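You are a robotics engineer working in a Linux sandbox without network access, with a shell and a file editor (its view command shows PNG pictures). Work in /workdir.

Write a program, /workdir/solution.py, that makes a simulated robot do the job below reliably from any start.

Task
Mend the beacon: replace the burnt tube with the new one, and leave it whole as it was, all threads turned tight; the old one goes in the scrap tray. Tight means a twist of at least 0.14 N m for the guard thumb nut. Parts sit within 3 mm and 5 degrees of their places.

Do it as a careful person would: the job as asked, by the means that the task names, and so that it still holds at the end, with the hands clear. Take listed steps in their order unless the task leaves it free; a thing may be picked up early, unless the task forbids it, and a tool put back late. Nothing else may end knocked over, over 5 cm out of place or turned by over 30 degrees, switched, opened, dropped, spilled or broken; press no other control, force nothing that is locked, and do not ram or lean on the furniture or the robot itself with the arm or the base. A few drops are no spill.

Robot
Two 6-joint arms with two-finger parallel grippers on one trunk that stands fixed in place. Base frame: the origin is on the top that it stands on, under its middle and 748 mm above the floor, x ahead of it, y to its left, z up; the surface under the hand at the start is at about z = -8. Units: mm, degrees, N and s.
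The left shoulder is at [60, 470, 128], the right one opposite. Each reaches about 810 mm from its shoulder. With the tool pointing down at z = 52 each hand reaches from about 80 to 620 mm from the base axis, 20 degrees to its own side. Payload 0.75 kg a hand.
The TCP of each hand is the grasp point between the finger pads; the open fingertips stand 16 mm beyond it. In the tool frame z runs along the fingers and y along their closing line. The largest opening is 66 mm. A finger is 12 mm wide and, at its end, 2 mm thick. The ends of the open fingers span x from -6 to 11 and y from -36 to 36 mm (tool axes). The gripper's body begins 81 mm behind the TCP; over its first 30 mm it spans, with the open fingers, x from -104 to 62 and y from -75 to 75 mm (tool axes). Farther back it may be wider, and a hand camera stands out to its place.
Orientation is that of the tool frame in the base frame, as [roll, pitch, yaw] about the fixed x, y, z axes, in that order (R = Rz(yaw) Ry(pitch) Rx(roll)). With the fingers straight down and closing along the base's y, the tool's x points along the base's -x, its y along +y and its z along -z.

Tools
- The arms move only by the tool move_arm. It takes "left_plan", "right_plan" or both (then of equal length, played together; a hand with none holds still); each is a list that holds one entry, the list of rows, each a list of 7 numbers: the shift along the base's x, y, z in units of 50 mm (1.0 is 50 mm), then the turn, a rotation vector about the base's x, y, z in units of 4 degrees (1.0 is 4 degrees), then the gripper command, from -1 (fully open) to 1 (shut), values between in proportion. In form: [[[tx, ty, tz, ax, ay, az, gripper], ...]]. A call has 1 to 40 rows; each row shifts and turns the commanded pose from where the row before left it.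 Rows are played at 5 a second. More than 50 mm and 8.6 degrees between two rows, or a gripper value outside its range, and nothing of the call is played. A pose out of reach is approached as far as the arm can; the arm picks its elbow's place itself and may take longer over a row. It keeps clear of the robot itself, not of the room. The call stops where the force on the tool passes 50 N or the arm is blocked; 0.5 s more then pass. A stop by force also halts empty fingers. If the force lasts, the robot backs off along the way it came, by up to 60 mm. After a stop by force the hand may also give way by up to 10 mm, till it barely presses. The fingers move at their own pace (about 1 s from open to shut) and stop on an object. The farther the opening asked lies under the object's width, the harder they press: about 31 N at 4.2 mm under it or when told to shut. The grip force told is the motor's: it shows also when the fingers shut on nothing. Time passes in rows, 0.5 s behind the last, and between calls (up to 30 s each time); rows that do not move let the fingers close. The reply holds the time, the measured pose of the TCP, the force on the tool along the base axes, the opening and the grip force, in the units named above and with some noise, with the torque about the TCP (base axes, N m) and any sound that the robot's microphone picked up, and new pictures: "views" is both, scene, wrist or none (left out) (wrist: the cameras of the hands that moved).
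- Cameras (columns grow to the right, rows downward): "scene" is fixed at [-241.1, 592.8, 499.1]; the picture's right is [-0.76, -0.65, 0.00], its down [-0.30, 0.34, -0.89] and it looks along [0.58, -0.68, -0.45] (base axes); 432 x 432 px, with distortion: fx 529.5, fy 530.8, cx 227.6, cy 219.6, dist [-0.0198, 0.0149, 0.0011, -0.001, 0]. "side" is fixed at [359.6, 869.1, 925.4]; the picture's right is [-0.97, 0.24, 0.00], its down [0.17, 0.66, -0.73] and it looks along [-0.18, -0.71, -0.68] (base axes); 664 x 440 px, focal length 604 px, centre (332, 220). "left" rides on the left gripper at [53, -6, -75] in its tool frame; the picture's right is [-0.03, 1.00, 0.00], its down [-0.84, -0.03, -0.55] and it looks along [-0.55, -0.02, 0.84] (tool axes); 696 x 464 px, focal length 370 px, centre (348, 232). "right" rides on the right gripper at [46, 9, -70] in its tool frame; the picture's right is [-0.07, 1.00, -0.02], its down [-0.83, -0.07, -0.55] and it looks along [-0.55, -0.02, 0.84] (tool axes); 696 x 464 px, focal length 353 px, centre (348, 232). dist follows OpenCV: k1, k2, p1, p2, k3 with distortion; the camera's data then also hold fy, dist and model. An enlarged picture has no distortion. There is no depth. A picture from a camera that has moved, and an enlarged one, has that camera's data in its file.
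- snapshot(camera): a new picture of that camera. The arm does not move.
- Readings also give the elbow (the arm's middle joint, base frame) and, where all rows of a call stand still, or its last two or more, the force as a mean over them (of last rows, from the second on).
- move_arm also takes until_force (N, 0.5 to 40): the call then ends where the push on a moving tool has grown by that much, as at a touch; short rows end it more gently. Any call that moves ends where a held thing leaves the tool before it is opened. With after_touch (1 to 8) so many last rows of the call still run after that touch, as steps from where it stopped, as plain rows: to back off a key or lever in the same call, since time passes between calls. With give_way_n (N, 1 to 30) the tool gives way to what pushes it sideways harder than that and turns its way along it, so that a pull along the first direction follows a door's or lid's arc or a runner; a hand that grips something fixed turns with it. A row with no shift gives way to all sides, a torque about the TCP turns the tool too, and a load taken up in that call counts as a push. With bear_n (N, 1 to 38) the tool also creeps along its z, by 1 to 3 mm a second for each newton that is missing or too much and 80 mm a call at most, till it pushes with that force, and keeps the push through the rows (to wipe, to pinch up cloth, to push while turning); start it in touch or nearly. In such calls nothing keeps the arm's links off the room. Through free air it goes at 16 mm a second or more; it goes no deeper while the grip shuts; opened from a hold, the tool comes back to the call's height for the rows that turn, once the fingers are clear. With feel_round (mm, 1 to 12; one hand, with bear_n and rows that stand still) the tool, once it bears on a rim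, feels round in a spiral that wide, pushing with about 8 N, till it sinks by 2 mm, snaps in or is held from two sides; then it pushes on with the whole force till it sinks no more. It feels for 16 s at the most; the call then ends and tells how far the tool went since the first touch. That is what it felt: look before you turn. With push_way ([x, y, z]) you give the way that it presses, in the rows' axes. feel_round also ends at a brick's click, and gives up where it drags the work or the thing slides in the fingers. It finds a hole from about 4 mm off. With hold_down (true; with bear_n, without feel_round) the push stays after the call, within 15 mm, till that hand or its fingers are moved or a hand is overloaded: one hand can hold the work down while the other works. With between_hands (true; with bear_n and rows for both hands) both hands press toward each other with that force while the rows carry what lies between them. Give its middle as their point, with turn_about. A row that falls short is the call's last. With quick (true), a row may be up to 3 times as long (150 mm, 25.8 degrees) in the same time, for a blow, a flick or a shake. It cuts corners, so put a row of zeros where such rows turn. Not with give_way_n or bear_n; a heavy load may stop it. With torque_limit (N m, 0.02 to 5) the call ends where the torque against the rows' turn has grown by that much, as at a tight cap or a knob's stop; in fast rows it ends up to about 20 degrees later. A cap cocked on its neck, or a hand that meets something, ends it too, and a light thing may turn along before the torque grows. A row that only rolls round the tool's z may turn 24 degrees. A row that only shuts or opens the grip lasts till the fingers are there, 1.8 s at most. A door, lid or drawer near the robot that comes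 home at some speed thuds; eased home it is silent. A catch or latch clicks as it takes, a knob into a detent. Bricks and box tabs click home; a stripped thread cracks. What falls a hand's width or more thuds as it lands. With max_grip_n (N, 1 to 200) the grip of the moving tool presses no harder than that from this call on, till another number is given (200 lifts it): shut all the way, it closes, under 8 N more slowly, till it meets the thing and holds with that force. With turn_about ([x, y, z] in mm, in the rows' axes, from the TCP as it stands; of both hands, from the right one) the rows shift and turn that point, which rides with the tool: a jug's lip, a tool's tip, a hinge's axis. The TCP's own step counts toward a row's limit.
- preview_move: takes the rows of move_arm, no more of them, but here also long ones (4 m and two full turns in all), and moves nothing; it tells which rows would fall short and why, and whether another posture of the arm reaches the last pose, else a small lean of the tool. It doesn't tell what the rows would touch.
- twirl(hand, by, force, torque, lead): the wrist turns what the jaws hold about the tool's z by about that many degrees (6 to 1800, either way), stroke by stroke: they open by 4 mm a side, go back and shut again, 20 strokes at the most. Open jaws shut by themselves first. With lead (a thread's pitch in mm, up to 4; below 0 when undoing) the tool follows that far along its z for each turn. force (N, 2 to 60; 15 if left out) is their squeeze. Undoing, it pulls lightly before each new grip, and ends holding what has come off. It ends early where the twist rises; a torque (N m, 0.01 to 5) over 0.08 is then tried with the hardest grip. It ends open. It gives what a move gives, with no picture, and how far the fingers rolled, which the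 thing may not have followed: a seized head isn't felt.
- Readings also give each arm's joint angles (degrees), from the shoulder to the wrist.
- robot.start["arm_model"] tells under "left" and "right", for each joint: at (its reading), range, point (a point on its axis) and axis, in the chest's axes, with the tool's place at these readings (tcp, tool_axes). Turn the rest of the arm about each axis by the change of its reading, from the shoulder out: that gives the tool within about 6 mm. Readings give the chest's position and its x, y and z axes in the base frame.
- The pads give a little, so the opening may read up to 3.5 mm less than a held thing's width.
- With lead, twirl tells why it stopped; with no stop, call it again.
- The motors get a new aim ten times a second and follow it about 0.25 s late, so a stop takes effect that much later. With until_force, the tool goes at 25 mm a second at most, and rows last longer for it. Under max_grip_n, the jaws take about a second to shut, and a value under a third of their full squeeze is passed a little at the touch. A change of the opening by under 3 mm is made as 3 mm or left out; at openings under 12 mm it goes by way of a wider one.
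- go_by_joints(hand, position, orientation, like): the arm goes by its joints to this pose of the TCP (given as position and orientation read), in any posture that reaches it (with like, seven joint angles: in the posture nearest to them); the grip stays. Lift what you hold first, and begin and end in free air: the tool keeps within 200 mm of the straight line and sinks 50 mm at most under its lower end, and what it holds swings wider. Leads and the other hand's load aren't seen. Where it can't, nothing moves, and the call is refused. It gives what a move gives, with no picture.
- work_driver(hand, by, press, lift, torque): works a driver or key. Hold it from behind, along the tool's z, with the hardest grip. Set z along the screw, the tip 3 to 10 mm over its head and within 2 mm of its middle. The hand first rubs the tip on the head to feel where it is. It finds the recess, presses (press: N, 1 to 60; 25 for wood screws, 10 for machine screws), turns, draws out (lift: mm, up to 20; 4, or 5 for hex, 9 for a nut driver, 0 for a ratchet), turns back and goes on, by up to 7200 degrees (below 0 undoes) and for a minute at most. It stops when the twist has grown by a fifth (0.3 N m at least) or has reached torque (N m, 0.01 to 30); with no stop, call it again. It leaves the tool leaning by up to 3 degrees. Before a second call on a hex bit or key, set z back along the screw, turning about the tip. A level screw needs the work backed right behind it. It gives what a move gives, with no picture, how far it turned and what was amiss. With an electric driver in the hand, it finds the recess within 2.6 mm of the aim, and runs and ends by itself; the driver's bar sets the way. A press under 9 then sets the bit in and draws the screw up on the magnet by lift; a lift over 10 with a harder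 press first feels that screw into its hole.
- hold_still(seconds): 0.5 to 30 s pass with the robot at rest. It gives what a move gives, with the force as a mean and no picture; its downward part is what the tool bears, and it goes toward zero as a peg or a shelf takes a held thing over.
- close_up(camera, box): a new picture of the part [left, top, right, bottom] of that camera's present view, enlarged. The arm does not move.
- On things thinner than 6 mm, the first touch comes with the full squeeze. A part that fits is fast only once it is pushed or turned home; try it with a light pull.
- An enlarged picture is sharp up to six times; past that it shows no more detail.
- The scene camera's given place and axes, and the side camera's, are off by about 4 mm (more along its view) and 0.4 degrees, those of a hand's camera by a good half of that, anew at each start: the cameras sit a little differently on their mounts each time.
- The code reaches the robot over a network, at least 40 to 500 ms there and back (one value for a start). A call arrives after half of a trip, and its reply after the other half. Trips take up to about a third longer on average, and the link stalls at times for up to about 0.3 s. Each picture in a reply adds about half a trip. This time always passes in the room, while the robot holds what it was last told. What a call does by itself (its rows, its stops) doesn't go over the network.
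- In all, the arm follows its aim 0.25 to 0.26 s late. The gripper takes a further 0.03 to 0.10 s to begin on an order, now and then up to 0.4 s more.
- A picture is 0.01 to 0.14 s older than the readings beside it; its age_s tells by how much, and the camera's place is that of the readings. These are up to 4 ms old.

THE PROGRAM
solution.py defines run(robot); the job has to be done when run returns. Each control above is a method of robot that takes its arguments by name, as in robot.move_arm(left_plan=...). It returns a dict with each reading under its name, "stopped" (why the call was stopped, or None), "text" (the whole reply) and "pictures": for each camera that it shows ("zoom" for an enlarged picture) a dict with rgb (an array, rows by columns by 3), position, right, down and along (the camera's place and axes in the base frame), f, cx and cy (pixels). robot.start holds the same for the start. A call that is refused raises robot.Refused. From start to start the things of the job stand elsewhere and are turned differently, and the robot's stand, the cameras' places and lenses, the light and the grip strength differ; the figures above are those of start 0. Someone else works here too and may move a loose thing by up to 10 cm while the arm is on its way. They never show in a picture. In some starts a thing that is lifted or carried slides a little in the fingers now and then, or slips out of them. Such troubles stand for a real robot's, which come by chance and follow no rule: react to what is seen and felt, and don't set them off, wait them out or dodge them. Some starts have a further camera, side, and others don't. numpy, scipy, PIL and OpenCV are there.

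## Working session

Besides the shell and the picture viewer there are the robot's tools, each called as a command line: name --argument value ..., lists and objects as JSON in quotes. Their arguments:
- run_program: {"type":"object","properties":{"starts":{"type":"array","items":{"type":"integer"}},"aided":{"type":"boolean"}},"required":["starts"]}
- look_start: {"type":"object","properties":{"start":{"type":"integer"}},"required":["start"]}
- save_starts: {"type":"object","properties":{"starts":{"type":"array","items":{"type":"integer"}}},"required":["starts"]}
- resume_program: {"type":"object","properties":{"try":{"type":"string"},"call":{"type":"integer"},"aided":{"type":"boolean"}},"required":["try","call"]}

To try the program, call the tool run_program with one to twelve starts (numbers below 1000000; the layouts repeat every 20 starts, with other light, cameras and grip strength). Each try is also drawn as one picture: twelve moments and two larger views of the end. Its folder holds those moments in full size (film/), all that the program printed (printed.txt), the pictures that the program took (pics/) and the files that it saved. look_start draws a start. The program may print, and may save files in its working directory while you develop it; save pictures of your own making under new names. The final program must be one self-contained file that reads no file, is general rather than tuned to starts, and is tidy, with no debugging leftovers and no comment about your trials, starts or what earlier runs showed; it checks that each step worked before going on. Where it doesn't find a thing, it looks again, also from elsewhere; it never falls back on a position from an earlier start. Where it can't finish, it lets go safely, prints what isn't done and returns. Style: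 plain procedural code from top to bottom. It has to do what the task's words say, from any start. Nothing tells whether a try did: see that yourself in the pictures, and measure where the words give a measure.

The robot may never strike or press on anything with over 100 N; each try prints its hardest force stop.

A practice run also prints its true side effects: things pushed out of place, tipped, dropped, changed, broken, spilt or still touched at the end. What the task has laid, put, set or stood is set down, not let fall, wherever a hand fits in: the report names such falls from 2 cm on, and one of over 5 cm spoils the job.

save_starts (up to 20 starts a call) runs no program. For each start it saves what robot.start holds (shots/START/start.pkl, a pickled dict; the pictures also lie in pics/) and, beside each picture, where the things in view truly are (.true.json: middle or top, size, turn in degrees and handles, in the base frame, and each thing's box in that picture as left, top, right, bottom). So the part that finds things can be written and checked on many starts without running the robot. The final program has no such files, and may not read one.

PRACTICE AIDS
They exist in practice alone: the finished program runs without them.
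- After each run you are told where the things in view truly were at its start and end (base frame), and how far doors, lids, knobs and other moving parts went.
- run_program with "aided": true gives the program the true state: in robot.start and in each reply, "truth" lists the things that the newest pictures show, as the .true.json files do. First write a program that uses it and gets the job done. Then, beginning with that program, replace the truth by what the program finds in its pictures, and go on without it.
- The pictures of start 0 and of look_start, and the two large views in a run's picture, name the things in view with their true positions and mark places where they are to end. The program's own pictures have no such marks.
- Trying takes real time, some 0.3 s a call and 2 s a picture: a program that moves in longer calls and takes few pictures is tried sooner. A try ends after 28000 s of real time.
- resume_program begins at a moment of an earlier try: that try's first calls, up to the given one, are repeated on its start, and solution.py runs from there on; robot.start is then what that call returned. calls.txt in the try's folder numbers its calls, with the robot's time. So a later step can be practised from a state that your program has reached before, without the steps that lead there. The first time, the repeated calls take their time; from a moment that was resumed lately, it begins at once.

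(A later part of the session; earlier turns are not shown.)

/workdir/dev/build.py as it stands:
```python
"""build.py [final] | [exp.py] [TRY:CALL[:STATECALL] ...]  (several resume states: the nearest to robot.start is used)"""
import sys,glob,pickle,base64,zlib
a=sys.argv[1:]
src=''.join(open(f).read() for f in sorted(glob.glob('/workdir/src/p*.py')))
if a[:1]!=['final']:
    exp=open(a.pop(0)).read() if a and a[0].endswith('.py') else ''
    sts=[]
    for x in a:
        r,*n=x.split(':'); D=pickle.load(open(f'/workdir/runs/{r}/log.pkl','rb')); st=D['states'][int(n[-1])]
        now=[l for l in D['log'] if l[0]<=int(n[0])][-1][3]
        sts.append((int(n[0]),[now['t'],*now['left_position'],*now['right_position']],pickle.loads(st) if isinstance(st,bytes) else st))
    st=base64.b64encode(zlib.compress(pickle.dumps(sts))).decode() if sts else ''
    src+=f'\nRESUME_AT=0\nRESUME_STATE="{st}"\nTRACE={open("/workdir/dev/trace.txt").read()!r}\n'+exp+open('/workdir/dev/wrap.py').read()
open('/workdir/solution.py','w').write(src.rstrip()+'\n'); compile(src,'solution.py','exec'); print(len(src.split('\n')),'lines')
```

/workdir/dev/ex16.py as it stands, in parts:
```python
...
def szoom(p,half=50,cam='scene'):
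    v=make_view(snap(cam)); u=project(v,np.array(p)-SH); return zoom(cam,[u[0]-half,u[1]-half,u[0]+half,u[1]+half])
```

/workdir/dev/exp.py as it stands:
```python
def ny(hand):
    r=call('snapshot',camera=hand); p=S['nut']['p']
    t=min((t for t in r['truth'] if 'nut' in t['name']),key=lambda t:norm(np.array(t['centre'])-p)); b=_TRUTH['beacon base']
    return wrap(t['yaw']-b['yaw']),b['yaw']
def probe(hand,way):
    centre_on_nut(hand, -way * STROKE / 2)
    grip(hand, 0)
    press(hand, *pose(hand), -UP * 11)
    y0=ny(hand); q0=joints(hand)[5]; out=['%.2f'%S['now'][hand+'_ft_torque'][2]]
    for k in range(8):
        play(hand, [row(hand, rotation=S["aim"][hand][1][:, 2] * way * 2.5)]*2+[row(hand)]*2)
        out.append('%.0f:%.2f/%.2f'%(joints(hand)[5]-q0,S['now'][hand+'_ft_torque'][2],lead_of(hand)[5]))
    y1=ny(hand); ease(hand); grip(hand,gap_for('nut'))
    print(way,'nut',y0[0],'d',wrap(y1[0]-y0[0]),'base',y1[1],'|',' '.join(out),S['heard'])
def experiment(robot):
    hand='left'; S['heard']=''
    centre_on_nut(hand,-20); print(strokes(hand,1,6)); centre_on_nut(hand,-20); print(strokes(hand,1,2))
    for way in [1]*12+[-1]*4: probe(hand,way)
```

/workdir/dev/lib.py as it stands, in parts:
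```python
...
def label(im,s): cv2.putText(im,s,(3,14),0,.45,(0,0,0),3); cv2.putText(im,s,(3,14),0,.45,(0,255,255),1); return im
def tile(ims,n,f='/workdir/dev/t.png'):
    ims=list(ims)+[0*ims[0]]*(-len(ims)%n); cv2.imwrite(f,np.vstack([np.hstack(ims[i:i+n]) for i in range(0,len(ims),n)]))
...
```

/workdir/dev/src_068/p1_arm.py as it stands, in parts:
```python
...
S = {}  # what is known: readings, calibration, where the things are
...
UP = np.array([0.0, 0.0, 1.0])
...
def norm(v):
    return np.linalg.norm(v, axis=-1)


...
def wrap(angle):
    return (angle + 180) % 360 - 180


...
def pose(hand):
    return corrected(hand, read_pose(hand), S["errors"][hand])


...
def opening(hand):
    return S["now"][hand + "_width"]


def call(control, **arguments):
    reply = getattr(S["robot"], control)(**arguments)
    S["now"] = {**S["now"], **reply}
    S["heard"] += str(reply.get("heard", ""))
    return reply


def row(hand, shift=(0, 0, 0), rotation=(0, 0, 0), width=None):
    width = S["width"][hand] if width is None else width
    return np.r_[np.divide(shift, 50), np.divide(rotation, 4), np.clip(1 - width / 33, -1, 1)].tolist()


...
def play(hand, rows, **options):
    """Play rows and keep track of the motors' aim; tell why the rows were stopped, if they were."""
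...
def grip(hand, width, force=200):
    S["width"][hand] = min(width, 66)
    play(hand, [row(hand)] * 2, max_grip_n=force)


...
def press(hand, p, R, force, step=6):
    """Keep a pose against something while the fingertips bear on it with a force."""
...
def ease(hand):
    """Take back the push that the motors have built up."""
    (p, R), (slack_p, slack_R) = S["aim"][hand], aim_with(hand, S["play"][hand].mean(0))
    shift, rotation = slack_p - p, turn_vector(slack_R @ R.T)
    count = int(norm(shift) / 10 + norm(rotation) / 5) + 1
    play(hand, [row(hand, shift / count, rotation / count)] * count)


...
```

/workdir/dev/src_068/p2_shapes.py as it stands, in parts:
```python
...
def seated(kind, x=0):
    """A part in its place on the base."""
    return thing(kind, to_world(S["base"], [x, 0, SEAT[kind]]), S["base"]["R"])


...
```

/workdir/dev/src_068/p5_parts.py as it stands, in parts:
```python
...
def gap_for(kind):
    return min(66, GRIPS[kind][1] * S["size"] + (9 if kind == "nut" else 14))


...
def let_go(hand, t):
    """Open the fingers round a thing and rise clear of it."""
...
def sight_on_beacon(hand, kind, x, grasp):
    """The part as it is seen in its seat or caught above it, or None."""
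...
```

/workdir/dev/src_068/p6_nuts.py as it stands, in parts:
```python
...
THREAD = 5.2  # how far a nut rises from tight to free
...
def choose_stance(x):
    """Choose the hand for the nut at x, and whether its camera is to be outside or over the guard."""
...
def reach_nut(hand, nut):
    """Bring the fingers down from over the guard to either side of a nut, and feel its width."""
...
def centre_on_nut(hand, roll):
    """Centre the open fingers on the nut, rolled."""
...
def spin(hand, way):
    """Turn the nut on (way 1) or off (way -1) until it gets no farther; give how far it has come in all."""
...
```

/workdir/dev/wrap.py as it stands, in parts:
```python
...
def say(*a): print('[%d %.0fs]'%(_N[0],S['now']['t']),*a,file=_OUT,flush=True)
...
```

run_program --starts '[231,222,239,216,210,221,233,228]' --aided true

```text
start 231: the program ran to its end; ended at 710 s after 359 calls; force stops 0; side effects: none; picture: runs/070_start231/film.png
truly, at the start (base frame, mm): beacon base middle [186.0, 166.0, 24.0], turned -29.0 degrees; new tube middle [342.0, 222.0, 11.0], turned 31.0 degrees; amber dome middle [186.0, 166.0, 67.0], turned -29.0 degrees; wire guard middle [186.0, 166.0, 81.0], turned -29.0 degrees; guard thumb nut middle [134.0, 195.0, 46.0], turned 172.0 degrees; guard thumb nut middle [238.0, 137.0, 45.0], turned 85.0 degrees; scrap top [249.0, -52.0, 0.0], turned -121.0 degrees; alarm clock middle [438.0, -503.0, 68.0], turned -100.0 degrees; spare tube holder middle [365.0, 357.0, 6.0], turned -71.0 degrees; fuse bin middle [562.0, 530.0, 59.0], turned -97.0 degrees
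truly, at the end (base frame, mm): beacon base middle [187.0, 165.0, 24.0], turned -29.0 degrees; new tube middle [342.0, 222.0, 11.0], turned 31.0 degrees; amber dome middle [186.0, 166.0, 67.0], turned -29.0 degrees; wire guard middle [187.0, 166.0, 81.0], turned -29.0 degrees; guard thumb nut middle [135.0, 194.0, 45.0], turned -58.0 degrees; guard thumb nut middle [239.0, 137.0, 45.0], turned -54.0 degrees; scrap top [249.0, -52.0, 0.0], turned -121.0 degrees; spare tube holder middle [365.0, 357.0, 6.0], turned -71.0 degrees; alarm clock middle [438.0, -503.0, 68.0], turned -100.0 degrees; fuse bin middle [562.0, 530.0, 59.0], turned -97.0 degrees; scrap tray middle [249.0, -52.0, 13.0], turned -121.0 degrees
l 60 180 True -114: -152/11 169/4 131/10 > 6/S | 20/68 26/S
l -60 0 True 157: 118/14 79/13 41/14 > 6/S | 19/60 29/61

start 222: the program ran to its end; ended at 1031 s after 713 calls; force stops 0; side effects: none; picture: runs/070_start222/film.png
truly, at the start (base frame, mm): beacon base middle [157.0, 206.0, 25.0], turned -96.0 degrees; new tube middle [432.0, 435.0, 13.0], turned -145.0 degrees; amber dome middle [157.0, 206.0, 67.0], turned -96.0 degrees; wire guard middle [157.0, 206.0, 80.0], turned -96.0 degrees; guard thumb nut middle [163.0, 263.0, 46.0], turned 36.0 degrees; guard thumb nut middle [152.0, 148.0, 46.0], turned 144.0 degrees; scrap top [406.0, -192.0, 2.0], turned -71.0 degrees; alarm clock middle [652.0, -440.0, 75.0], turned -127.0 degrees; spare tube holder middle [334.0, 418.0, 7.0], turned -121.0 degrees; scrap tray middle [406.0, -192.0, 17.0], turned -71.0 degrees; fuse bin middle [490.0, 631.0, 65.0], turned -90.0 degrees; leaflet middle [521.0, 130.0, 134.0], turned -86.0 degrees
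truly, at the end (base frame, mm): beacon base middle [162.0, 203.0, 25.0], turned -97.0 degrees; new tube middle [432.0, 435.0, 13.0], turned -145.0 degrees; amber dome middle [161.0, 203.0, 67.0], turned -97.0 degrees; wire guard middle [162.0, 204.0, 80.0], turned -96.0 degrees; guard thumb nut middle [168.0, 260.0, 45.0], turned 133.0 degrees; guard thumb nut middle [155.0, 146.0, 45.0], turned 139.0 degrees; scrap top [406.0, -192.0, 2.0], turned -71.0 degrees; spare tube holder middle [334.0, 418.0, 7.0], turned -121.0 degrees; scrap tray middle [406.0, -192.0, 17.0], turned -71.0 degrees; leaflet middle [521.0, 130.0, 134.0], turned -86.0 degrees; fuse bin middle [490.0, 631.0, 65.0], turned -90.0 degrees; alarm clock middle [652.0, -440.0, 75.0], turned -127.0 degrees
l 60 180 True 111: 71/10 49/17 3/8 > 40/26 80/27 82/32 89/S | 105/27 114/38 114/14 113/S 112/14 119/40 119/7 118/S 118/7 125/40 126/13 126/35 127/21 128/42
l -60 0 True -133: -177/6 140/8 93/9 > 41/29 80/26 85/29 111/34 111/S | 112/38 128/41 128/20 128/40 129/19 129/27 129/23 130/45 129/14 129/35 129/23 129/44 130/20 130/39

start 239: the program ran to its end; ended at 832 s after 661 calls; force stops 0; side effects: none; picture: runs/070_start239/film.png
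truly, at the start (base frame, mm): beacon base middle [207.0, 67.0, 26.0], turned -116.0 degrees; new tube middle [318.0, 389.0, 13.0], turned -136.0 degrees; amber dome middle [207.0, 67.0, 69.0], turned -116.0 degrees; wire guard middle [207.0, 67.0, 82.0], turned -116.0 degrees; guard thumb nut middle [232.0, 120.0, 46.0], turned -116.0 degrees; guard thumb nut middle [181.0, 14.0, 47.0], turned -98.0 degrees; scrap top [204.0, -252.0, 2.0], turned -109.0 degrees; leaflet middle [433.0, -11.0, 129.0], turned -104.0 degrees; spare tube holder middle [317.0, 250.0, 36.0], turned -168.0 degrees; scrap tray middle [204.0, -252.0, 15.0], turned -109.0 degrees
truly, at the end (base frame, mm): beacon base middle [205.0, 68.0, 26.0], turned -110.0 degrees; new tube middle [318.0, 389.0, 13.0], turned -136.0 degrees; amber dome middle [203.0, 68.0, 69.0], turned -112.0 degrees; wire guard middle [204.0, 69.0, 82.0], turned -111.0 degrees; guard thumb nut middle [225.0, 123.0, 46.0], turned 161.0 degrees; guard thumb nut middle [184.0, 13.0, 46.0], turned 164.0 degrees; scrap top [204.0, -252.0, 2.0], turned -109.0 degrees; spare tube holder middle [317.0, 250.0, 36.0], turned -168.0 degrees; alarm clock middle [333.0, -520.0, 80.0], turned -174.0 degrees; scrap tray middle [204.0, -252.0, 15.0], turned -109.0 degrees; fuse bin middle [556.0, 496.0, 58.0], turned -109.0 degrees; leaflet middle [433.0, -11.0, 129.0], turned -104.0 degrees
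l 60 0 True -22: -60/15 -87/15 -132/13 > 21/S | 23/32 41/30 59/37 74/41 74/18 82/45 83/21 84/46 84/20 84/36 85/8 86/37 88/35 87/20
l -60 0 True 0: -42/6 -87/9 -131/0 > 38/31 61/S | 63/39 80/47 81/6 84/50 85/26 86/48 86/19 87/32 87/29 87/31 88/17 88/63 89/33 89/25

start 216: the program ran to its end; ended at 913 s after 652 calls; force stops 0; side effects: none; picture: runs/070_start216/film.png
truly, at the start (base frame, mm): beacon base middle [218.0, 113.0, 24.0], turned -48.0 degrees; new tube middle [127.0, 242.0, 12.0], turned -72.0 degrees; amber dome middle [218.0, 113.0, 67.0], turned -48.0 degrees; wire guard middle [218.0, 113.0, 80.0], turned -48.0 degrees; guard thumb nut middle [179.0, 156.0, 45.0], turned -37.0 degrees; guard thumb nut middle [258.0, 70.0, 46.0], turned 98.0 degrees; scrap top [345.0, -169.0, 1.0], turned -81.0 degrees; leaflet middle [470.0, 123.0, 132.0], turned -76.0 degrees; scrap tray middle [345.0, -169.0, 14.0], turned -81.0 degrees; spare tube holder middle [234.0, 424.0, 6.0], turned -100.0 degrees; alarm clock middle [629.0, -299.0, 70.0], turned -49.0 degrees
truly, at the end (base frame, mm): beacon base middle [211.0, 110.0, 24.0], turned -45.0 degrees; new tube middle [127.0, 242.0, 12.0], turned -72.0 degrees; amber dome middle [211.0, 110.0, 67.0], turned -44.0 degrees; wire guard middle [211.0, 111.0, 80.0], turned -45.0 degrees; guard thumb nut middle [169.0, 151.0, 44.0], turned -132.0 degrees; guard thumb nut middle [253.0, 69.0, 44.0], turned -134.0 degrees; scrap top [345.0, -169.0, 1.0], turned -81.0 degrees; spare tube holder middle [234.0, 424.0, 6.0], turned -100.0 degrees; scrap tray middle [345.0, -169.0, 14.0], turned -81.0 degrees; leaflet middle [470.0, 123.0, 132.0], turned -76.0 degrees; fuse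 bin middle [336.0, 659.0, 63.0], turned -128.0 degrees; alarm clock middle [629.0, -299.0, 70.0], turned -49.0 degrees
l 60 180 True -146: -178/10 138/12 93/9 > 6/S | 9/36 28/27 27/7 35/28 40/26 41/31 41/21 41/36 53/36 59/28 63/32 81/40 92/38 91/12
l -60 0 True -11: -42/10 -87/10 -132/6 > 14/16 40/26 74/42 | 74/11 74/38 74/13 82/42 82/18 86/42 86/30 86/28 86/21 86/25 87/32 87/31 87/27 87/20

start 210: the program ran to its end; ended at 711 s after 541 calls; force stops 0; side effects: none; picture: runs/070_start210/film.png
truly, at the start (base frame, mm): beacon base middle [285.0, 94.0, 27.0], turned -120.0 degrees; new tube middle [257.0, 206.0, 14.0], turned -46.0 degrees; amber dome middle [285.0, 94.0, 73.0], turned -117.0 degrees; wire guard middle [285.0, 94.0, 87.0], turned -120.0 degrees; guard thumb nut middle [316.0, 148.0, 49.0], turned -120.0 degrees; guard thumb nut middle [254.0, 40.0, 50.0], turned -166.0 degrees; scrap top [229.0, -145.0, 2.0], turned -171.0 degrees; leaflet middle [512.0, -22.0, 139.0], turned -107.0 degrees; scrap tray middle [229.0, -145.0, 14.0], turned -171.0 degrees; spare tube holder middle [380.0, 284.0, 8.0], turned -45.0 degrees; fuse bin middle [634.0, 415.0, 61.0], turned -82.0 degrees
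truly, at the end (base frame, mm): beacon base middle [286.0, 93.0, 27.0], turned -125.0 degrees; new tube middle [257.0, 206.0, 14.0], turned -46.0 degrees; amber dome middle [286.0, 93.0, 73.0], turned -123.0 degrees; wire guard middle [286.0, 93.0, 87.0], turned -126.0 degrees; guard thumb nut middle [322.0, 144.0, 49.0], turned 150.0 degrees; guard thumb nut middle [250.0, 43.0, 49.0], turned 159.0 degrees; scrap top [229.0, -145.0, 2.0], turned -171.0 degrees; spare tube holder middle [380.0, 284.0, 8.0], turned -45.0 degrees; alarm clock middle [426.0, -568.0, 76.0], turned -172.0 degrees; scrap tray middle [229.0, -145.0, 14.0], turned -171.0 degrees; fuse bin middle [634.0, 415.0, 61.0], turned -82.0 degrees; leaflet middle [512.0, -22.0, 139.0], turned -107.0 degrees
l 60 0 True 45: 2/10 -42/12 -87/10 > 7/S | 13/44 19/16 25/19 41/35 61/30 61/27 61/45 77/42
l -60 0 True 0: -41/7 -88/7 -134/6 > 13/S | 14/42 15/16 23/17 23/32 25/17 41/33 59/27 78/38 81/-2 84/40 85/27 84/43 85/25 85/37

start 221: the program ran to its end; ended at 673 s after 471 calls; force stops 0; side effects: none; picture: runs/070_start221/film.png
truly, at the start (base frame, mm): beacon base middle [228.0, -30.0, 27.0], turned -59.0 degrees; new tube middle [270.0, 100.0, 14.0], turned -37.0 degrees; amber dome middle [228.0, -30.0, 69.0], turned -59.0 degrees; wire guard middle [228.0, -30.0, 82.0], turned -59.0 degrees; guard thumb nut middle [199.0, 20.0, 46.0], turned -59.0 degrees; guard thumb nut middle [258.0, -80.0, 46.0], turned -59.0 degrees; scrap top [277.0, -273.0, 3.0], turned -95.0 degrees; leaflet middle [478.0, 108.0, 141.0], turned -92.0 degrees; scrap tray middle [277.0, -273.0, 16.0], turned -95.0 degrees; alarm clock middle [495.0, -515.0, 72.0], turned -116.0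 degrees; spare tube holder middle [266.0, 338.0, 9.0], turned -55.0 degrees
truly, at the end (base frame, mm): beacon base middle [219.0, -37.0, 27.0], turned -54.0 degrees; new tube middle [270.0, 100.0, 14.0], turned -37.0 degrees; amber dome middle [220.0, -35.0, 69.0], turned -53.0 degrees; wire guard middle [219.0, -37.0, 82.0], turned -53.0 degrees; guard thumb nut middle [185.0, 10.0, 46.0], turned -73.0 degrees; guard thumb nut middle [254.0, -83.0, 46.0], turned -137.0 degrees; scrap top [277.0, -273.0, 3.0], turned -95.0 degrees; scrap tray middle [277.0, -273.0, 16.0], turned -95.0 degrees; spare tube holder middle [266.0, 338.0, 9.0], turned -55.0 degrees; fuse bin middle [444.0, 512.0, 64.0], turned -108.0 degrees; alarm clock middle [495.0, -515.0, 72.0], turned -116.0 degrees; leaflet middle [478.0, 108.0, 141.0], turned -92.0 degrees
r 60 0 True 0: -42/23 -85/7 -129/21 > 5/S | 13/53 18/23 34/25 35/55 50/31 67/46 69/31 84/41 85/50
r -60 0 True 0: -43/8 -86/7 -129/11 > 11/S | 24/26 25/43 25/17 26/46 19/51

start 233: the program ran to its end; ended at 774 s after 501 calls; force stops 0; side effects: none; picture: runs/070_start233/film.png
truly, at the start (base frame, mm): beacon base middle [201.0, 54.0, 25.0], turned -129.0 degrees; new tube middle [184.0, 319.0, 12.0], turned 40.0 degrees; amber dome middle [201.0, 54.0, 69.0], turned -129.0 degrees; wire guard middle [201.0, 54.0, 83.0], turned -129.0 degrees; guard thumb nut middle [239.0, 101.0, 46.0], turned -129.0 degrees; guard thumb nut middle [163.0, 7.0, 46.0], turned -129.0 degrees; scrap top [381.0, -252.0, 1.0], turned -86.0 degrees; scrap tray middle [381.0, -252.0, 15.0], turned -86.0 degrees; leaflet middle [567.0, -15.0, 135.0], turned -94.0 degrees; spare tube holder middle [452.0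, 353.0, 36.0], turned -52.0 degrees
truly, at the end (base frame, mm): beacon base middle [202.0, 53.0, 25.0], turned -125.0 degrees; new tube middle [184.0, 319.0, 12.0], turned 40.0 degrees; amber dome middle [202.0, 53.0, 69.0], turned -125.0 degrees; wire guard middle [202.0, 53.0, 83.0], turned -125.0 degrees; guard thumb nut middle [236.0, 102.0, 46.0], turned 139.0 degrees; guard thumb nut middle [168.0, 3.0, 46.0], turned 154.0 degrees; scrap top [381.0, -252.0, 1.0], turned -86.0 degrees; spare tube holder middle [452.0, 353.0, 36.0], turned -52.0 degrees; scrap tray middle [381.0, -252.0, 15.0], turned -86.0 degrees; alarm clock middle [522.0, -498.0, 70.0], turned -89.0 degrees; fuse bin middle [605.0, 526.0, 61.0], turned -44.0 degrees
l 60 0 True 0: -40/36 -85/11 -130/16 > 8/S | 21/24 21/S 25/32 41/36 45/32 44/50 44/34 44/19 44/33 52/28 52/41 52/24 65/35 82/55
l -60 0 True 0: -42/10 -85/12 -130/17 > 35/32 65/S | 66/36 66/41 67/39 84/53 96/45

start 228: the program ran to its end; ended at 891 s after 679 calls; force stops 0; side effects: none; picture: runs/070_start228/film.png
truly, at the start (base frame, mm): beacon base middle [245.0, 81.0, 18.0], turned -133.0 degrees; new tube middle [259.0, 217.0, 6.0], turned 60.0 degrees; amber dome middle [245.0, 81.0, 60.0], turned -133.0 degrees; wire guard middle [245.0, 81.0, 73.0], turned -133.0 degrees; guard thumb nut middle [285.0, 123.0, 38.0], turned -133.0 degrees; guard thumb nut middle [205.0, 39.0, 39.0], turned 12.0 degrees; scrap top [359.0, -204.0, -5.0], turned -88.0 degrees; scrap tray middle [359.0, -204.0, 10.0], turned -88.0 degrees; leaflet middle [550.0, 124.0, 128.0], turned -94.0 degrees; spare tube holder middle [374.0, 439.0, 0.0], turned -133.0 degrees
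truly, at the end (base frame, mm): beacon base middle [249.0, 87.0, 18.0], turned -134.0 degrees; new tube middle [259.0, 217.0, 6.0], turned 60.0 degrees; amber dome middle [249.0, 87.0, 60.0], turned -134.0 degrees; wire guard middle [250.0, 87.0, 73.0], turned -134.0 degrees; guard thumb nut middle [290.0, 128.0, 38.0], turned 163.0 degrees; guard thumb nut middle [209.0, 45.0, 38.0], turned 171.0 degrees; scrap top [359.0, -204.0, -5.0], turned -88.0 degrees; spare tube holder middle [374.0, 439.0, 0.0], turned -133.0 degrees; scrap tray middle [359.0, -204.0, 10.0], turned -88.0 degrees; leaflet middle [550.0, 124.0, 128.0], turned -94.0 degrees; fuse bin middle [534.0, 586.0, 49.0], turned -48.0 degrees; alarm clock middle [633.0, -384.0, 71.0], turned -93.0 degrees
l 60 0 True -147: -179/14 138/6 92/7 > 10/13 31/S | 39/19 39/52 53/27 53/27 54/44 54/18 54/42 54/23 54/45 54/21 54/42 55/22 55/42 55/13
l -60 0 True 0: -42/6 -86/3 -131/9 > 22/23 22/S | 25/30 26/43 41/27 42/28 42/10 43/29 43/31 43/25 44/29 44/21 44/10 44/11 62/32 63/26
```

```bash
cd /workdir
cat > dev/tight4.py <<'E'

def ny(hand):
    r=call('snapshot',camera=hand); p=S['nut']['p']
    n=[t for t in r['truth'] if 'nut' in t['name']]; b=_TRUTH['beacon base']
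    t=min(n,key=lambda t:norm(np.array(t['centre'])-p))
    return -wrap(t['yaw']-b['yaw']),b['yaw']
def cycle(x):
    hand=choose_stance(x); reach_nut(hand,sight_on_beacon(hand,'nut',x,nut_pose))
    S['nut heights']=[seated('nut',x)['p'][2]+THREAD+.6]; spin(hand,1)
    say('L nut',hand,x,S['camera side'],'w0 %.1f'%(20.7*S['size']))
    def st():
        y=ny(hand); p,R=pose(hand); u=R.T@(S['nut']['p']-p)
        return '%d/%d/%.1f/%.0f'%(y[0],round(100*S['now'][hand+'_ft_torque'][2]),opening(hand),u[2])
    for start in (-20,0)*3:
        centre_on_nut(hand,start); a=[st()]; grip(hand,0); press(hand,*pose(hand),-UP*11); a.append(st())
        step=S['aim'][hand][1][:,2]*2.5
        for i in range(4): play(hand,[row(hand,rotation=step)]*2); a.append(st())
        szoom(S['nut']['p']+UP*5,12); ease(hand); grip(hand,gap_for('nut'))
        say('L',start,' '.join(a))
    let_go(hand,S['nut'])
def job(): return [('look',look_round),('c1',cycle,60),('c2',cycle,-60)]
E
python dev/build.py dev/tight4.py
```

```text
2360 lines
```

run_program --starts '[231,221,233]' --aided true

```text
start 231: the program ran to its end; ended at 564 s after 372 calls; force stops 0; side effects: none; picture: runs/071_start231/film.png
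truly, at the start (base frame, mm): beacon base middle [186.0, 166.0, 24.0], turned -29.0 degrees; new tube middle [342.0, 222.0, 11.0], turned 31.0 degrees; amber dome middle [186.0, 166.0, 67.0], turned -29.0 degrees; wire guard middle [186.0, 166.0, 81.0], turned -29.0 degrees; guard thumb nut middle [134.0, 195.0, 46.0], turned 172.0 degrees; guard thumb nut middle [238.0, 137.0, 45.0], turned 85.0 degrees; scrap top [249.0, -52.0, 0.0], turned -121.0 degrees; alarm clock middle [438.0, -503.0, 68.0], turned -100.0 degrees; spare tube holder middle [365.0, 357.0, 6.0], turned -71.0 degrees; fuse bin middle [562.0, 530.0, 59.0], turned -97.0 degrees
truly, at the end (base frame, mm): beacon base middle [186.0, 172.0, 24.0], turned -32.0 degrees; new tube middle [342.0, 222.0, 11.0], turned 31.0 degrees; amber dome middle [186.0, 170.0, 67.0], turned -31.0 degrees; wire guard middle [186.0, 173.0, 81.0], turned -32.0 degrees; guard thumb nut middle [136.0, 204.0, 45.0], turned -115.0 degrees; guard thumb nut middle [236.0, 140.0, 45.0], turned -106.0 degrees; scrap top [249.0, -52.0, 0.0], turned -121.0 degrees; spare tube holder middle [365.0, 357.0, 6.0], turned -71.0 degrees; alarm clock middle [438.0, -503.0, 68.0], turned -100.0 degrees; fuse bin middle [562.0, 530.0, 59.0], turned -97.0 degrees; scrap tray middle [249.0, -52.0, 13.0], turned -121.0 degrees

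start 221: the program ran to its end; ended at 399 s after 375 calls; force stops 0; side effects: none; picture: runs/071_start221/film.png
truly, at the start (base frame, mm): beacon base middle [228.0, -30.0, 27.0], turned -59.0 degrees; new tube middle [270.0, 100.0, 14.0], turned -37.0 degrees; amber dome middle [228.0, -30.0, 69.0], turned -59.0 degrees; wire guard middle [228.0, -30.0, 82.0], turned -59.0 degrees; guard thumb nut middle [199.0, 20.0, 46.0], turned -59.0 degrees; guard thumb nut middle [258.0, -80.0, 46.0], turned -59.0 degrees; scrap top [277.0, -273.0, 3.0], turned -95.0 degrees; leaflet middle [478.0, 108.0, 141.0], turned -92.0 degrees; scrap tray middle [277.0, -273.0, 16.0], turned -95.0 degrees; alarm clock middle [495.0, -515.0, 72.0], turned -116.0 degrees; spare tube holder middle [266.0, 338.0, 9.0], turned -55.0 degrees
truly, at the end (base frame, mm): beacon base middle [225.0, -33.0, 27.0], turned -57.0 degrees; new tube middle [270.0, 100.0, 14.0], turned -37.0 degrees; amber dome middle [225.0, -32.0, 69.0], turned -57.0 degrees; wire guard middle [225.0, -33.0, 82.0], turned -57.0 degrees; guard thumb nut middle [193.0, 16.0, 46.0], turned -146.0 degrees; guard thumb nut middle [256.0, -82.0, 46.0], turned -141.0 degrees; scrap top [277.0, -273.0, 3.0], turned -95.0 degrees; scrap tray middle [277.0, -273.0, 16.0], turned -95.0 degrees; spare tube holder middle [266.0, 338.0, 9.0], turned -55.0 degrees; fuse bin middle [444.0, 512.0, 64.0], turned -108.0 degrees; alarm clock middle [495.0, -515.0, 72.0], turned -116.0 degrees; leaflet middle [478.0, 108.0, 141.0], turned -92.0 degrees

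start 233: the program ran to its end; ended at 449 s after 364 calls; force stops 0; side effects: none; picture: runs/071_start233/film.png
truly, at the start (base frame, mm): beacon base middle [201.0, 54.0, 25.0], turned -129.0 degrees; new tube middle [184.0, 319.0, 12.0], turned 40.0 degrees; amber dome middle [201.0, 54.0, 69.0], turned -129.0 degrees; wire guard middle [201.0, 54.0, 83.0], turned -129.0 degrees; guard thumb nut middle [239.0, 101.0, 46.0], turned -129.0 degrees; guard thumb nut middle [163.0, 7.0, 46.0], turned -129.0 degrees; scrap top [381.0, -252.0, 1.0], turned -86.0 degrees; scrap tray middle [381.0, -252.0, 15.0], turned -86.0 degrees; leaflet middle [567.0, -15.0, 135.0], turned -94.0 degrees; spare tube holder middle [452.0, 353.0, 36.0], turned -52.0 degrees
truly, at the end (base frame, mm): beacon base middle [201.0, 55.0, 25.0], turned -129.0 degrees; new tube middle [184.0, 319.0, 12.0], turned 40.0 degrees; amber dome middle [201.0, 55.0, 69.0], turned -128.0 degrees; wire guard middle [201.0, 55.0, 83.0], turned -129.0 degrees; guard thumb nut middle [238.0, 102.0, 46.0], turned -170.0 degrees; guard thumb nut middle [163.0, 8.0, 46.0], turned 169.0 degrees; scrap top [381.0, -252.0, 1.0], turned -86.0 degrees; spare tube holder middle [452.0, 353.0, 36.0], turned -52.0 degrees; scrap tray middle [381.0, -252.0, 15.0], turned -86.0 degrees; alarm clock middle [522.0, -498.0, 70.0], turned -89.0 degrees; fuse bin middle [605.0, 526.0, 61.0], turned -44.0 degrees
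```

```bash
cd /workdir && python dev/build.py final; for s in 231 221 233; do grep "] L " runs/071_start$s/say.txt | sed 's/.*\] L //'; done; python - <<'E'
exec(open('/workdir/dev/lib.py').read())
fs=[f for s in (231,221,233) for f in sorted(glob.glob(f'runs/071_start{s}/pics/*zoom*.png'))[6:]]
tile([label(cv2.resize((255*(cv2.imread(f)/255.)**0.6).astype(np.uint8),(250,250)),f.split('/')[1]) for f in fs],6)
E
```

```text
2256 lines
nut left 60 180 w0 20.4
-20 0/-11/29.9/21 0/-11/18.2/21 4/32/18.2/21 9/43/18.2/21 13/54/18.2/21 18/60/18.2/21
0 18/4/29.1/21 18/3/18.5/21 22/19/18.5/21 27/20/18.5/20 32/26/18.5/20 37/39/18.5/20
-20 38/-4/29.9/21 37/-12/19.5/21 41/45/19.2/21 46/42/19.2/21 51/43/19.2/21 56/42/19.2/21
0 55/-6/29.1/19 56/-8/20.8/19 56/104/21.3/19 56/111/21.6/19 56/78/23.4/19 56/79/25.0/19
-20 55/2/29.1/20 40/-35/18.7/20 42/36/18.5/21 46/43/18.2/21 50/42/18.2/21 55/43/18.2/20
0 56/3/29.1/20 56/7/18.2/20 60/52/18.2/20 64/53/18.2/20 69/53/18.2/20 74/57/18.2/20
nut left -60 0 w0 20.4
-20 -3/3/29.4/22 -3/13/18.5/22 2/28/18.5/22 6/39/18.5/21 11/47/18.5/21 15/51/18.5/21
0 15/2/29.4/21 16/0/18.7/21 19/61/18.7/21 24/70/18.7/21 27/26/19.0/21 32/30/19.0/21
-20 30/1/29.9/21 28/-2/19.5/21 31/36/19.5/21 36/35/19.5/20 41/36/19.5/20 46/34/19.5/20
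0 46/-3/29.4/21 46/2/19.5/21 50/28/19.5/21 54/36/19.5/21 59/46/19.5/21 64/46/19.5/21
-20 63/-1/29.9/21 64/0/19.2/22 66/39/19.2/21 70/31/19.0/21 74/38/19.0/21 78/44/19.0/21
0 78/-4/29.1/22 78/-9/19.0/22 78/47/18.7/22 78/43/18.2/22 79/76/18.5/21 83/38/18.5/21
nut right 60 0 w0 20.0
-20 10/-3/29.0/21 10/10/18.5/21 10/12/18.1/20 10/38/17.6/20 12/44/17.8/20 15/53/17.9/20
0 16/0/28.8/20 16/13/18.2/20 17/32/18.5/20 22/25/18.5/19 27/32/18.6/19 32/36/18.6/19
-20 32/-6/28.6/19 32/7/19.0/20 33/28/19.0/20 39/26/19.0/20 43/23/19.0/19 48/27/19.0/19
0 48/7/29.0/19 48/5/19.0/19 52/31/19.0/19 55/32/19.0/19 60/34/19.0/19 64/39/19.0/19
-20 64/-1/29.0/21 64/2/19.0/21 64/32/18.8/20 64/20/18.3/20 64/6/17.8/19 66/33/17.6/19
0 67/-3/28.7/19 66/6/17.6/19 70/33/17.6/19 74/37/17.6/19 79/41/17.6/19 83/42/17.6/19
nut right -60 0 w0 20.0
-20 3/1/29.3/22 3/4/17.6/21 4/37/17.6/21 8/45/17.8/21 12/16/17.8/20 17/25/17.9/20
0 17/9/28.8/20 18/18/18.1/20 23/34/18.1/20 28/46/18.1/20 34/50/18.1/20 38/51/18.1/20
-20 38/3/29.0/20 39/-1/18.5/21 42/28/18.6/20 46/25/18.6/20 51/25/18.6/20 55/32/18.6/20
0 55/5/28.6/20 55/9/18.6/20 60/44/18.8/20 64/46/18.8/20 68/57/18.8/20 73/51/18.9/20
-20 73/-5/28.8/20 73/3/19.0/20 76/36/19.0/20 80/38/19.0/20 84/37/19.0/20 88/43/19.0/20
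0 89/-7/29.0/20 89/-1/19.0/20 89/45/19.0/20 89/42/18.9/20 89/40/18.6/20 89/32/18.2/20
nut left 60 0 w0 20.7
-20 0/0/29.7/23 0/-10/18.6/23 4/34/18.6/23 9/51/18.6/23 13/51/18.6/23 16/51/18.9/22
0 16/2/29.7/22 16/8/18.9/22 17/49/19.2/21 17/40/19.4/21 17/36/19.7/20 18/30/19.7/20
-20 18/9/29.7/20 18/6/19.7/20 18/13/19.2/19 18/-7/18.6/19 20/19/18.4/19 24/23/18.4/19
0 24/6/29.4/19 24/-11/18.6/19 27/22/18.6/19 32/30/18.6/19 36/36/18.6/19 41/40/18.6/19
-20 41/5/29.4/20 41/3/18.9/20 41/41/19.2/19 44/27/19.4/19 49/29/19.4/19 54/36/19.4/19
0 54/-2/29.4/19 54/9/19.4/20 55/30/19.7/19 59/37/19.7/19 62/43/19.7/19 63/38/19.7/19
nut left -60 0 w0 20.7
-20 1/-3/29.4/21 1/14/18.6/21 5/38/18.6/21 10/48/18.6/21 14/51/18.6/21 15/54/18.9/20
0 16/-6/30.0/20 15/2/18.9/20 15/47/19.2/20 16/35/19.7/19 17/22/19.7/19 21/27/19.7/19
-20 21/0/29.7/20 22/6/19.7/20 22/22/19.7/20 22/3/19.2/20 22/9/18.6/19 24/21/18.4/19
0 24/5/29.4/22 24/-3/18.6/22 25/47/18.6/22 25/48/18.9/22 26/45/19.4/21 26/38/19.7/21
-20 26/2/29.7/20 26/8/19.7/20 26/25/19.7/20 26/21/19.4/19 26/17/19.2/18 27/11/18.6/18
0 27/4/29.7/19 26/2/18.6/19 28/19/18.6/19 31/26/18.6/19 36/28/18.6/19 40/31/18.6/19
```

View /workdir/dev/t.png

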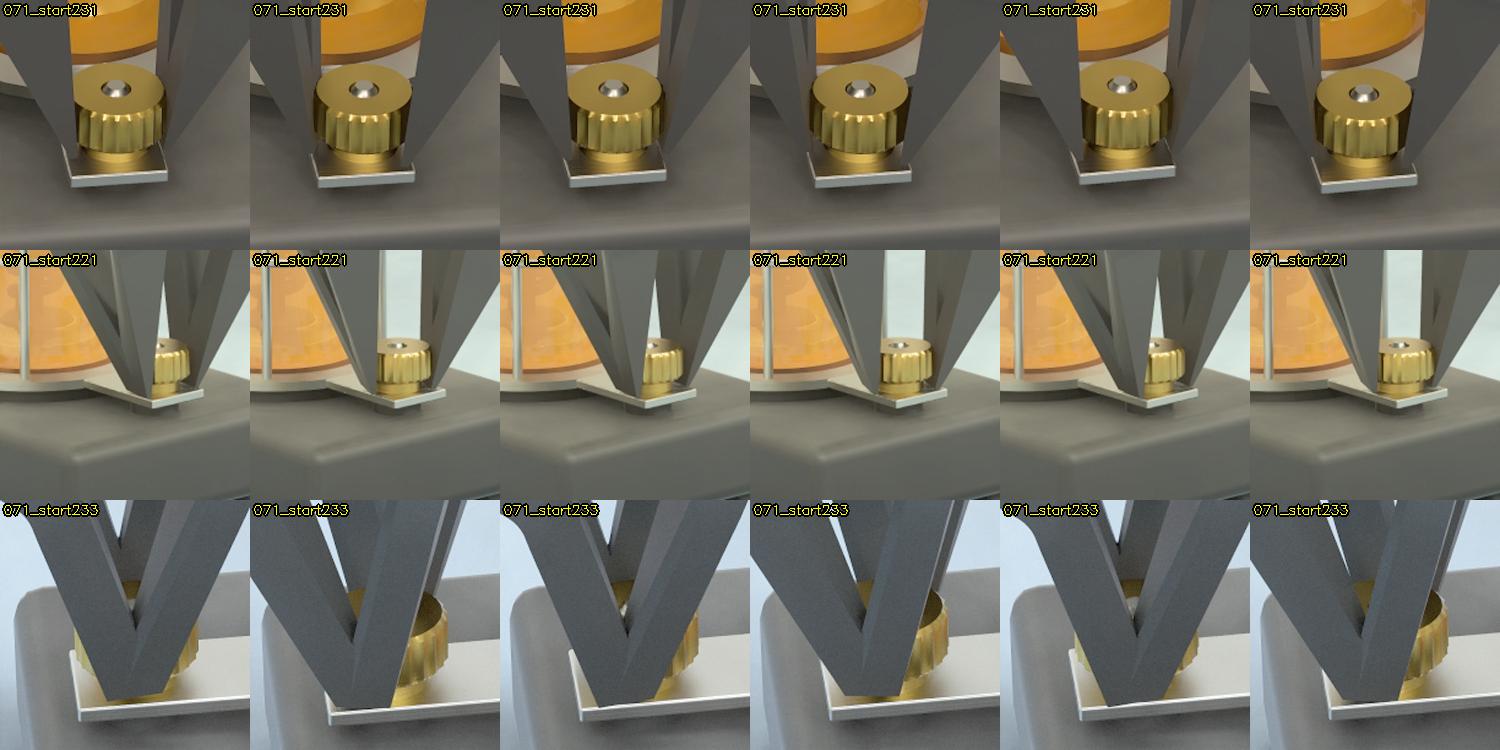

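```bash
cd /workdir; grep -n "FIRM\|TIGHT" src/*.py; sed -n '/^def wrench/,$p' src/p6_nuts.py
```

```text
src/p6_nuts.py:7:TIGHT = 0.14 + 0.12  # N m as read: the twist asked and the wrist's friction
src/p6_nuts.py:8:FIRM = TIGHT + 0.14  # with a margin
src/p6_nuts.py:144:        if min(twists[-2:]) > FIRM or turn_vector(before @ S["base"]["R"].T)[2] > 6:
src/p6_nuts.py:146:    return max(twists[-4:]) > TIGHT
src/p6_nuts.py:199:        stiff = any(wrench(hand, 1, torque) > FIRM for torque in (0.24, 0.24, 0.24, 0.2, 0.17, 0.17))
def wrench(hand, way, torque=0.6, start=-STROKE / 2, angle=STROKE):
    """One slow stroke, bearing down so that the base stays put; give the twist read at its end, infinite at a stop."""
    for _ in range(3):
        centre_on_nut(hand, way * start)
        grip(hand, 0)
        if -3.3 < opening(hand) - GRIPS["nut"][1] * S["size"] < 0.8:
            break
    press(hand, *pose(hand), -UP * 11)
    step = S["aim"][hand][1][:, 2] * way * 2.5
    stopped = play(hand, [row(hand, rotation=step)] * round(angle / 2.5), torque_limit=torque)
    twist = np.inf if "torque" in stopped else way * S["now"][hand + "_ft_torque"][2]
    if not stopped:
        ease(hand)
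    grip(hand, gap_for("nut"))
    return twist


def tighten(hand):
    """Wrench a nut until it keeps a firm twist, drags the base or lets the fingers slip; tell whether it is tight."""
    before, twists = S["base"]["R"], [0]
    for start in (-STROKE / 2, 0) * 7:  # in one half of a stroke the fingers merely ride down the knurls
        twists.append(wrench(hand, 1, start=start, angle=STROKE / 2))
        sight_nut(hand)
        if min(twists[-2:]) > FIRM or turn_vector(before @ S["base"]["R"].T)[2] > 6:
            break
    return max(twists[-4:]) > TIGHT


def base_stayed(view, rise):
    """Tell that the base has not come up with the nut."""
    base, held, x = S["base"], [carried(view["hand"])], S["stud"]
    tipped = base["R"] @ turn([0, -np.sign(x) * np.degrees(rise / 140), 0])
    lifted = dict(base, p=base["p"] + UP * rise * 80 / 140, R=tipped)
    return search(view, spun(base, (-4, 0, 4)), [6, 6, 0], [3, 3, 0.3, 0, 0, 3], held)["match"] > max(
        0.35, search(view, [lifted], [6, 6, 0], [3, 3, 0.3, 0.3, 0.3, 3], held)["match"])


def lift_nut(hand, name):
    """Try with a light pull whether the nut comes off."""
    for way, count in ((1, 1), (-1, 2)):  # a turn back frees a nut that binds at the thread's end
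        centre_on_nut(hand, -way * STROKE / 2)
        strokes(hand, way, count)
    centre_on_nut(hand, 0)
    lower(hand, *nut_pose(raised(S["nut"], 2.5)))
    grip(hand, 0, GRIPS["nut"][2])
    begin_hold(hand, name, S["nut"])
    p, R = pose(hand)
    if lower(hand, p + UP * 16, R, 4, UP) < 2 and base_stayed(look(hand), 16):
        return True
    lower(hand, p, R)
    ease(hand)
    del S["held"][hand]
    return False


def turn_off(hand, name, nut):
    """Unscrew a nut until it rises no more and lift it off; tell whether that worked."""
    reach_nut(hand, nut)
    set_fitted([part for part in S["fitted"] if part != ("nut", S["stud"])])
    risen = 0
    for attempt in range(6):
        if risen < 2.2:
            wrench(hand, -1)
        risen = spin(hand, -1)
        if risen < 2.2 and attempt < 2:
            S["light grip"] -= 0.4
        elif lift_nut(hand, name):
            return True
    let_go(hand, S["nut"])
    return False


def turn_tight(hand, nut):
    """Run a nut down its thread and tighten it; tell whether it is down and tight."""
    reach_nut(hand, nut)
    tight = False
    for _ in range(6):
        run_down = spin(hand, 1) > THREAD - 1.7
        stiff = any(wrench(hand, 1, torque) > FIRM for torque in (0.24, 0.24, 0.24, 0.2, 0.17, 0.17))
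        if stiff and run_down:
            tight = tighten(hand)
            break
        if stiff:  # it is cocked
            wrench(hand, -1)
            wrench(hand, -1)
        S["light grip"] -= 0.4
    let_go(hand, S["nut"])
    return tight


def unscrew(name):
    S["nut heights"] = []
    take_off(choose_stance(NUTS[name]), name, NUTS[name], nut_pose, turn_off)


def screw_on(name):
    x = NUTS[name]
    for _ in range(4):
        hand = choose_stance(x)
        if name in S["things"]:
            put_on(hand, name, x, nut_pose)
            S["nut heights"] = []
        nut = sight_on_beacon(hand, "nut", x, nut_pose)
        try:
            if not nut:
                set_fitted(S["fitted"][:-1])
                S["things"][name] = resting("nut", seated("nut", x)["p"])[0][0]
            elif turn_tight(hand, nut):
                return
        except Slipped:
            let_go(hand, S["nut"])
    raise RuntimeError(f"the {name} could not be turned tight")


# ------------------------------------------------------ the beacon's place

def drift(x):
    """How far the base's end at x has slid sideways during the work."""
    across = S["base"]["R"][:, 1]
    return across * ((to_world(S["base"], [x, 0, 0]) - to_world(S["untouched base"], [x, 0, 0])) @ across)


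def shove(x):
    """Push that end some way back, with shut fingers against the base's side."""
    way, distance, heights = -unit(drift(x)), min(45, norm(drift(x))), height_map()
    beside = to_world(S["base"], [0.9 * x, 0, -14]) - way * (50.3 * S["size"] + 12)
    turns = [leaning(lean, heading(-way)) @ down(heading(-way) + yaw) for lean in (25, 12) for yaw in range(0, 360, 45)]
    stances = [(hand, beside - R @ TIP, R) for R in turns for hand in HANDS]
    efforts = [hardship(hand, heights, p, R, 0) + hardship(hand, S["fixed"], p + way * (distance + 12), R, 0)
               for hand, p, R in stances]
    if min(efforts) > 8:
        raise RuntimeError("there is no room to push the beacon back")
    hand, p, R = stances[np.argmin(efforts)]
    take_turn(hand, 0)
    travel(hand, p + UP * 40, R)
    if lower(hand, p, R, 10) < 5:
        for _ in range(round((distance + 50) / 5)):  # the soft wrist trails far behind its aim
            if miss(hand, p, R) @ way > distance + 9 or play(hand, [row(hand, way * 5)]):
                break
        ease(hand)
        move(hand, pose(hand)[0] - way * 10, R, 5)
    rise(hand, 60)


def push_back():
    """Working on the beacon makes it slide; bring it back to where it stood."""
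    for _ in range(6):
        take_turn(S["main"], 66)
        find_base(S["main"])
        x = max(STUDS, key=lambda x: norm(drift(x)))
        if norm(drift(x)) < 25:
            return
        shove(x)
    raise RuntimeError("the beacon could not be pushed back")
```

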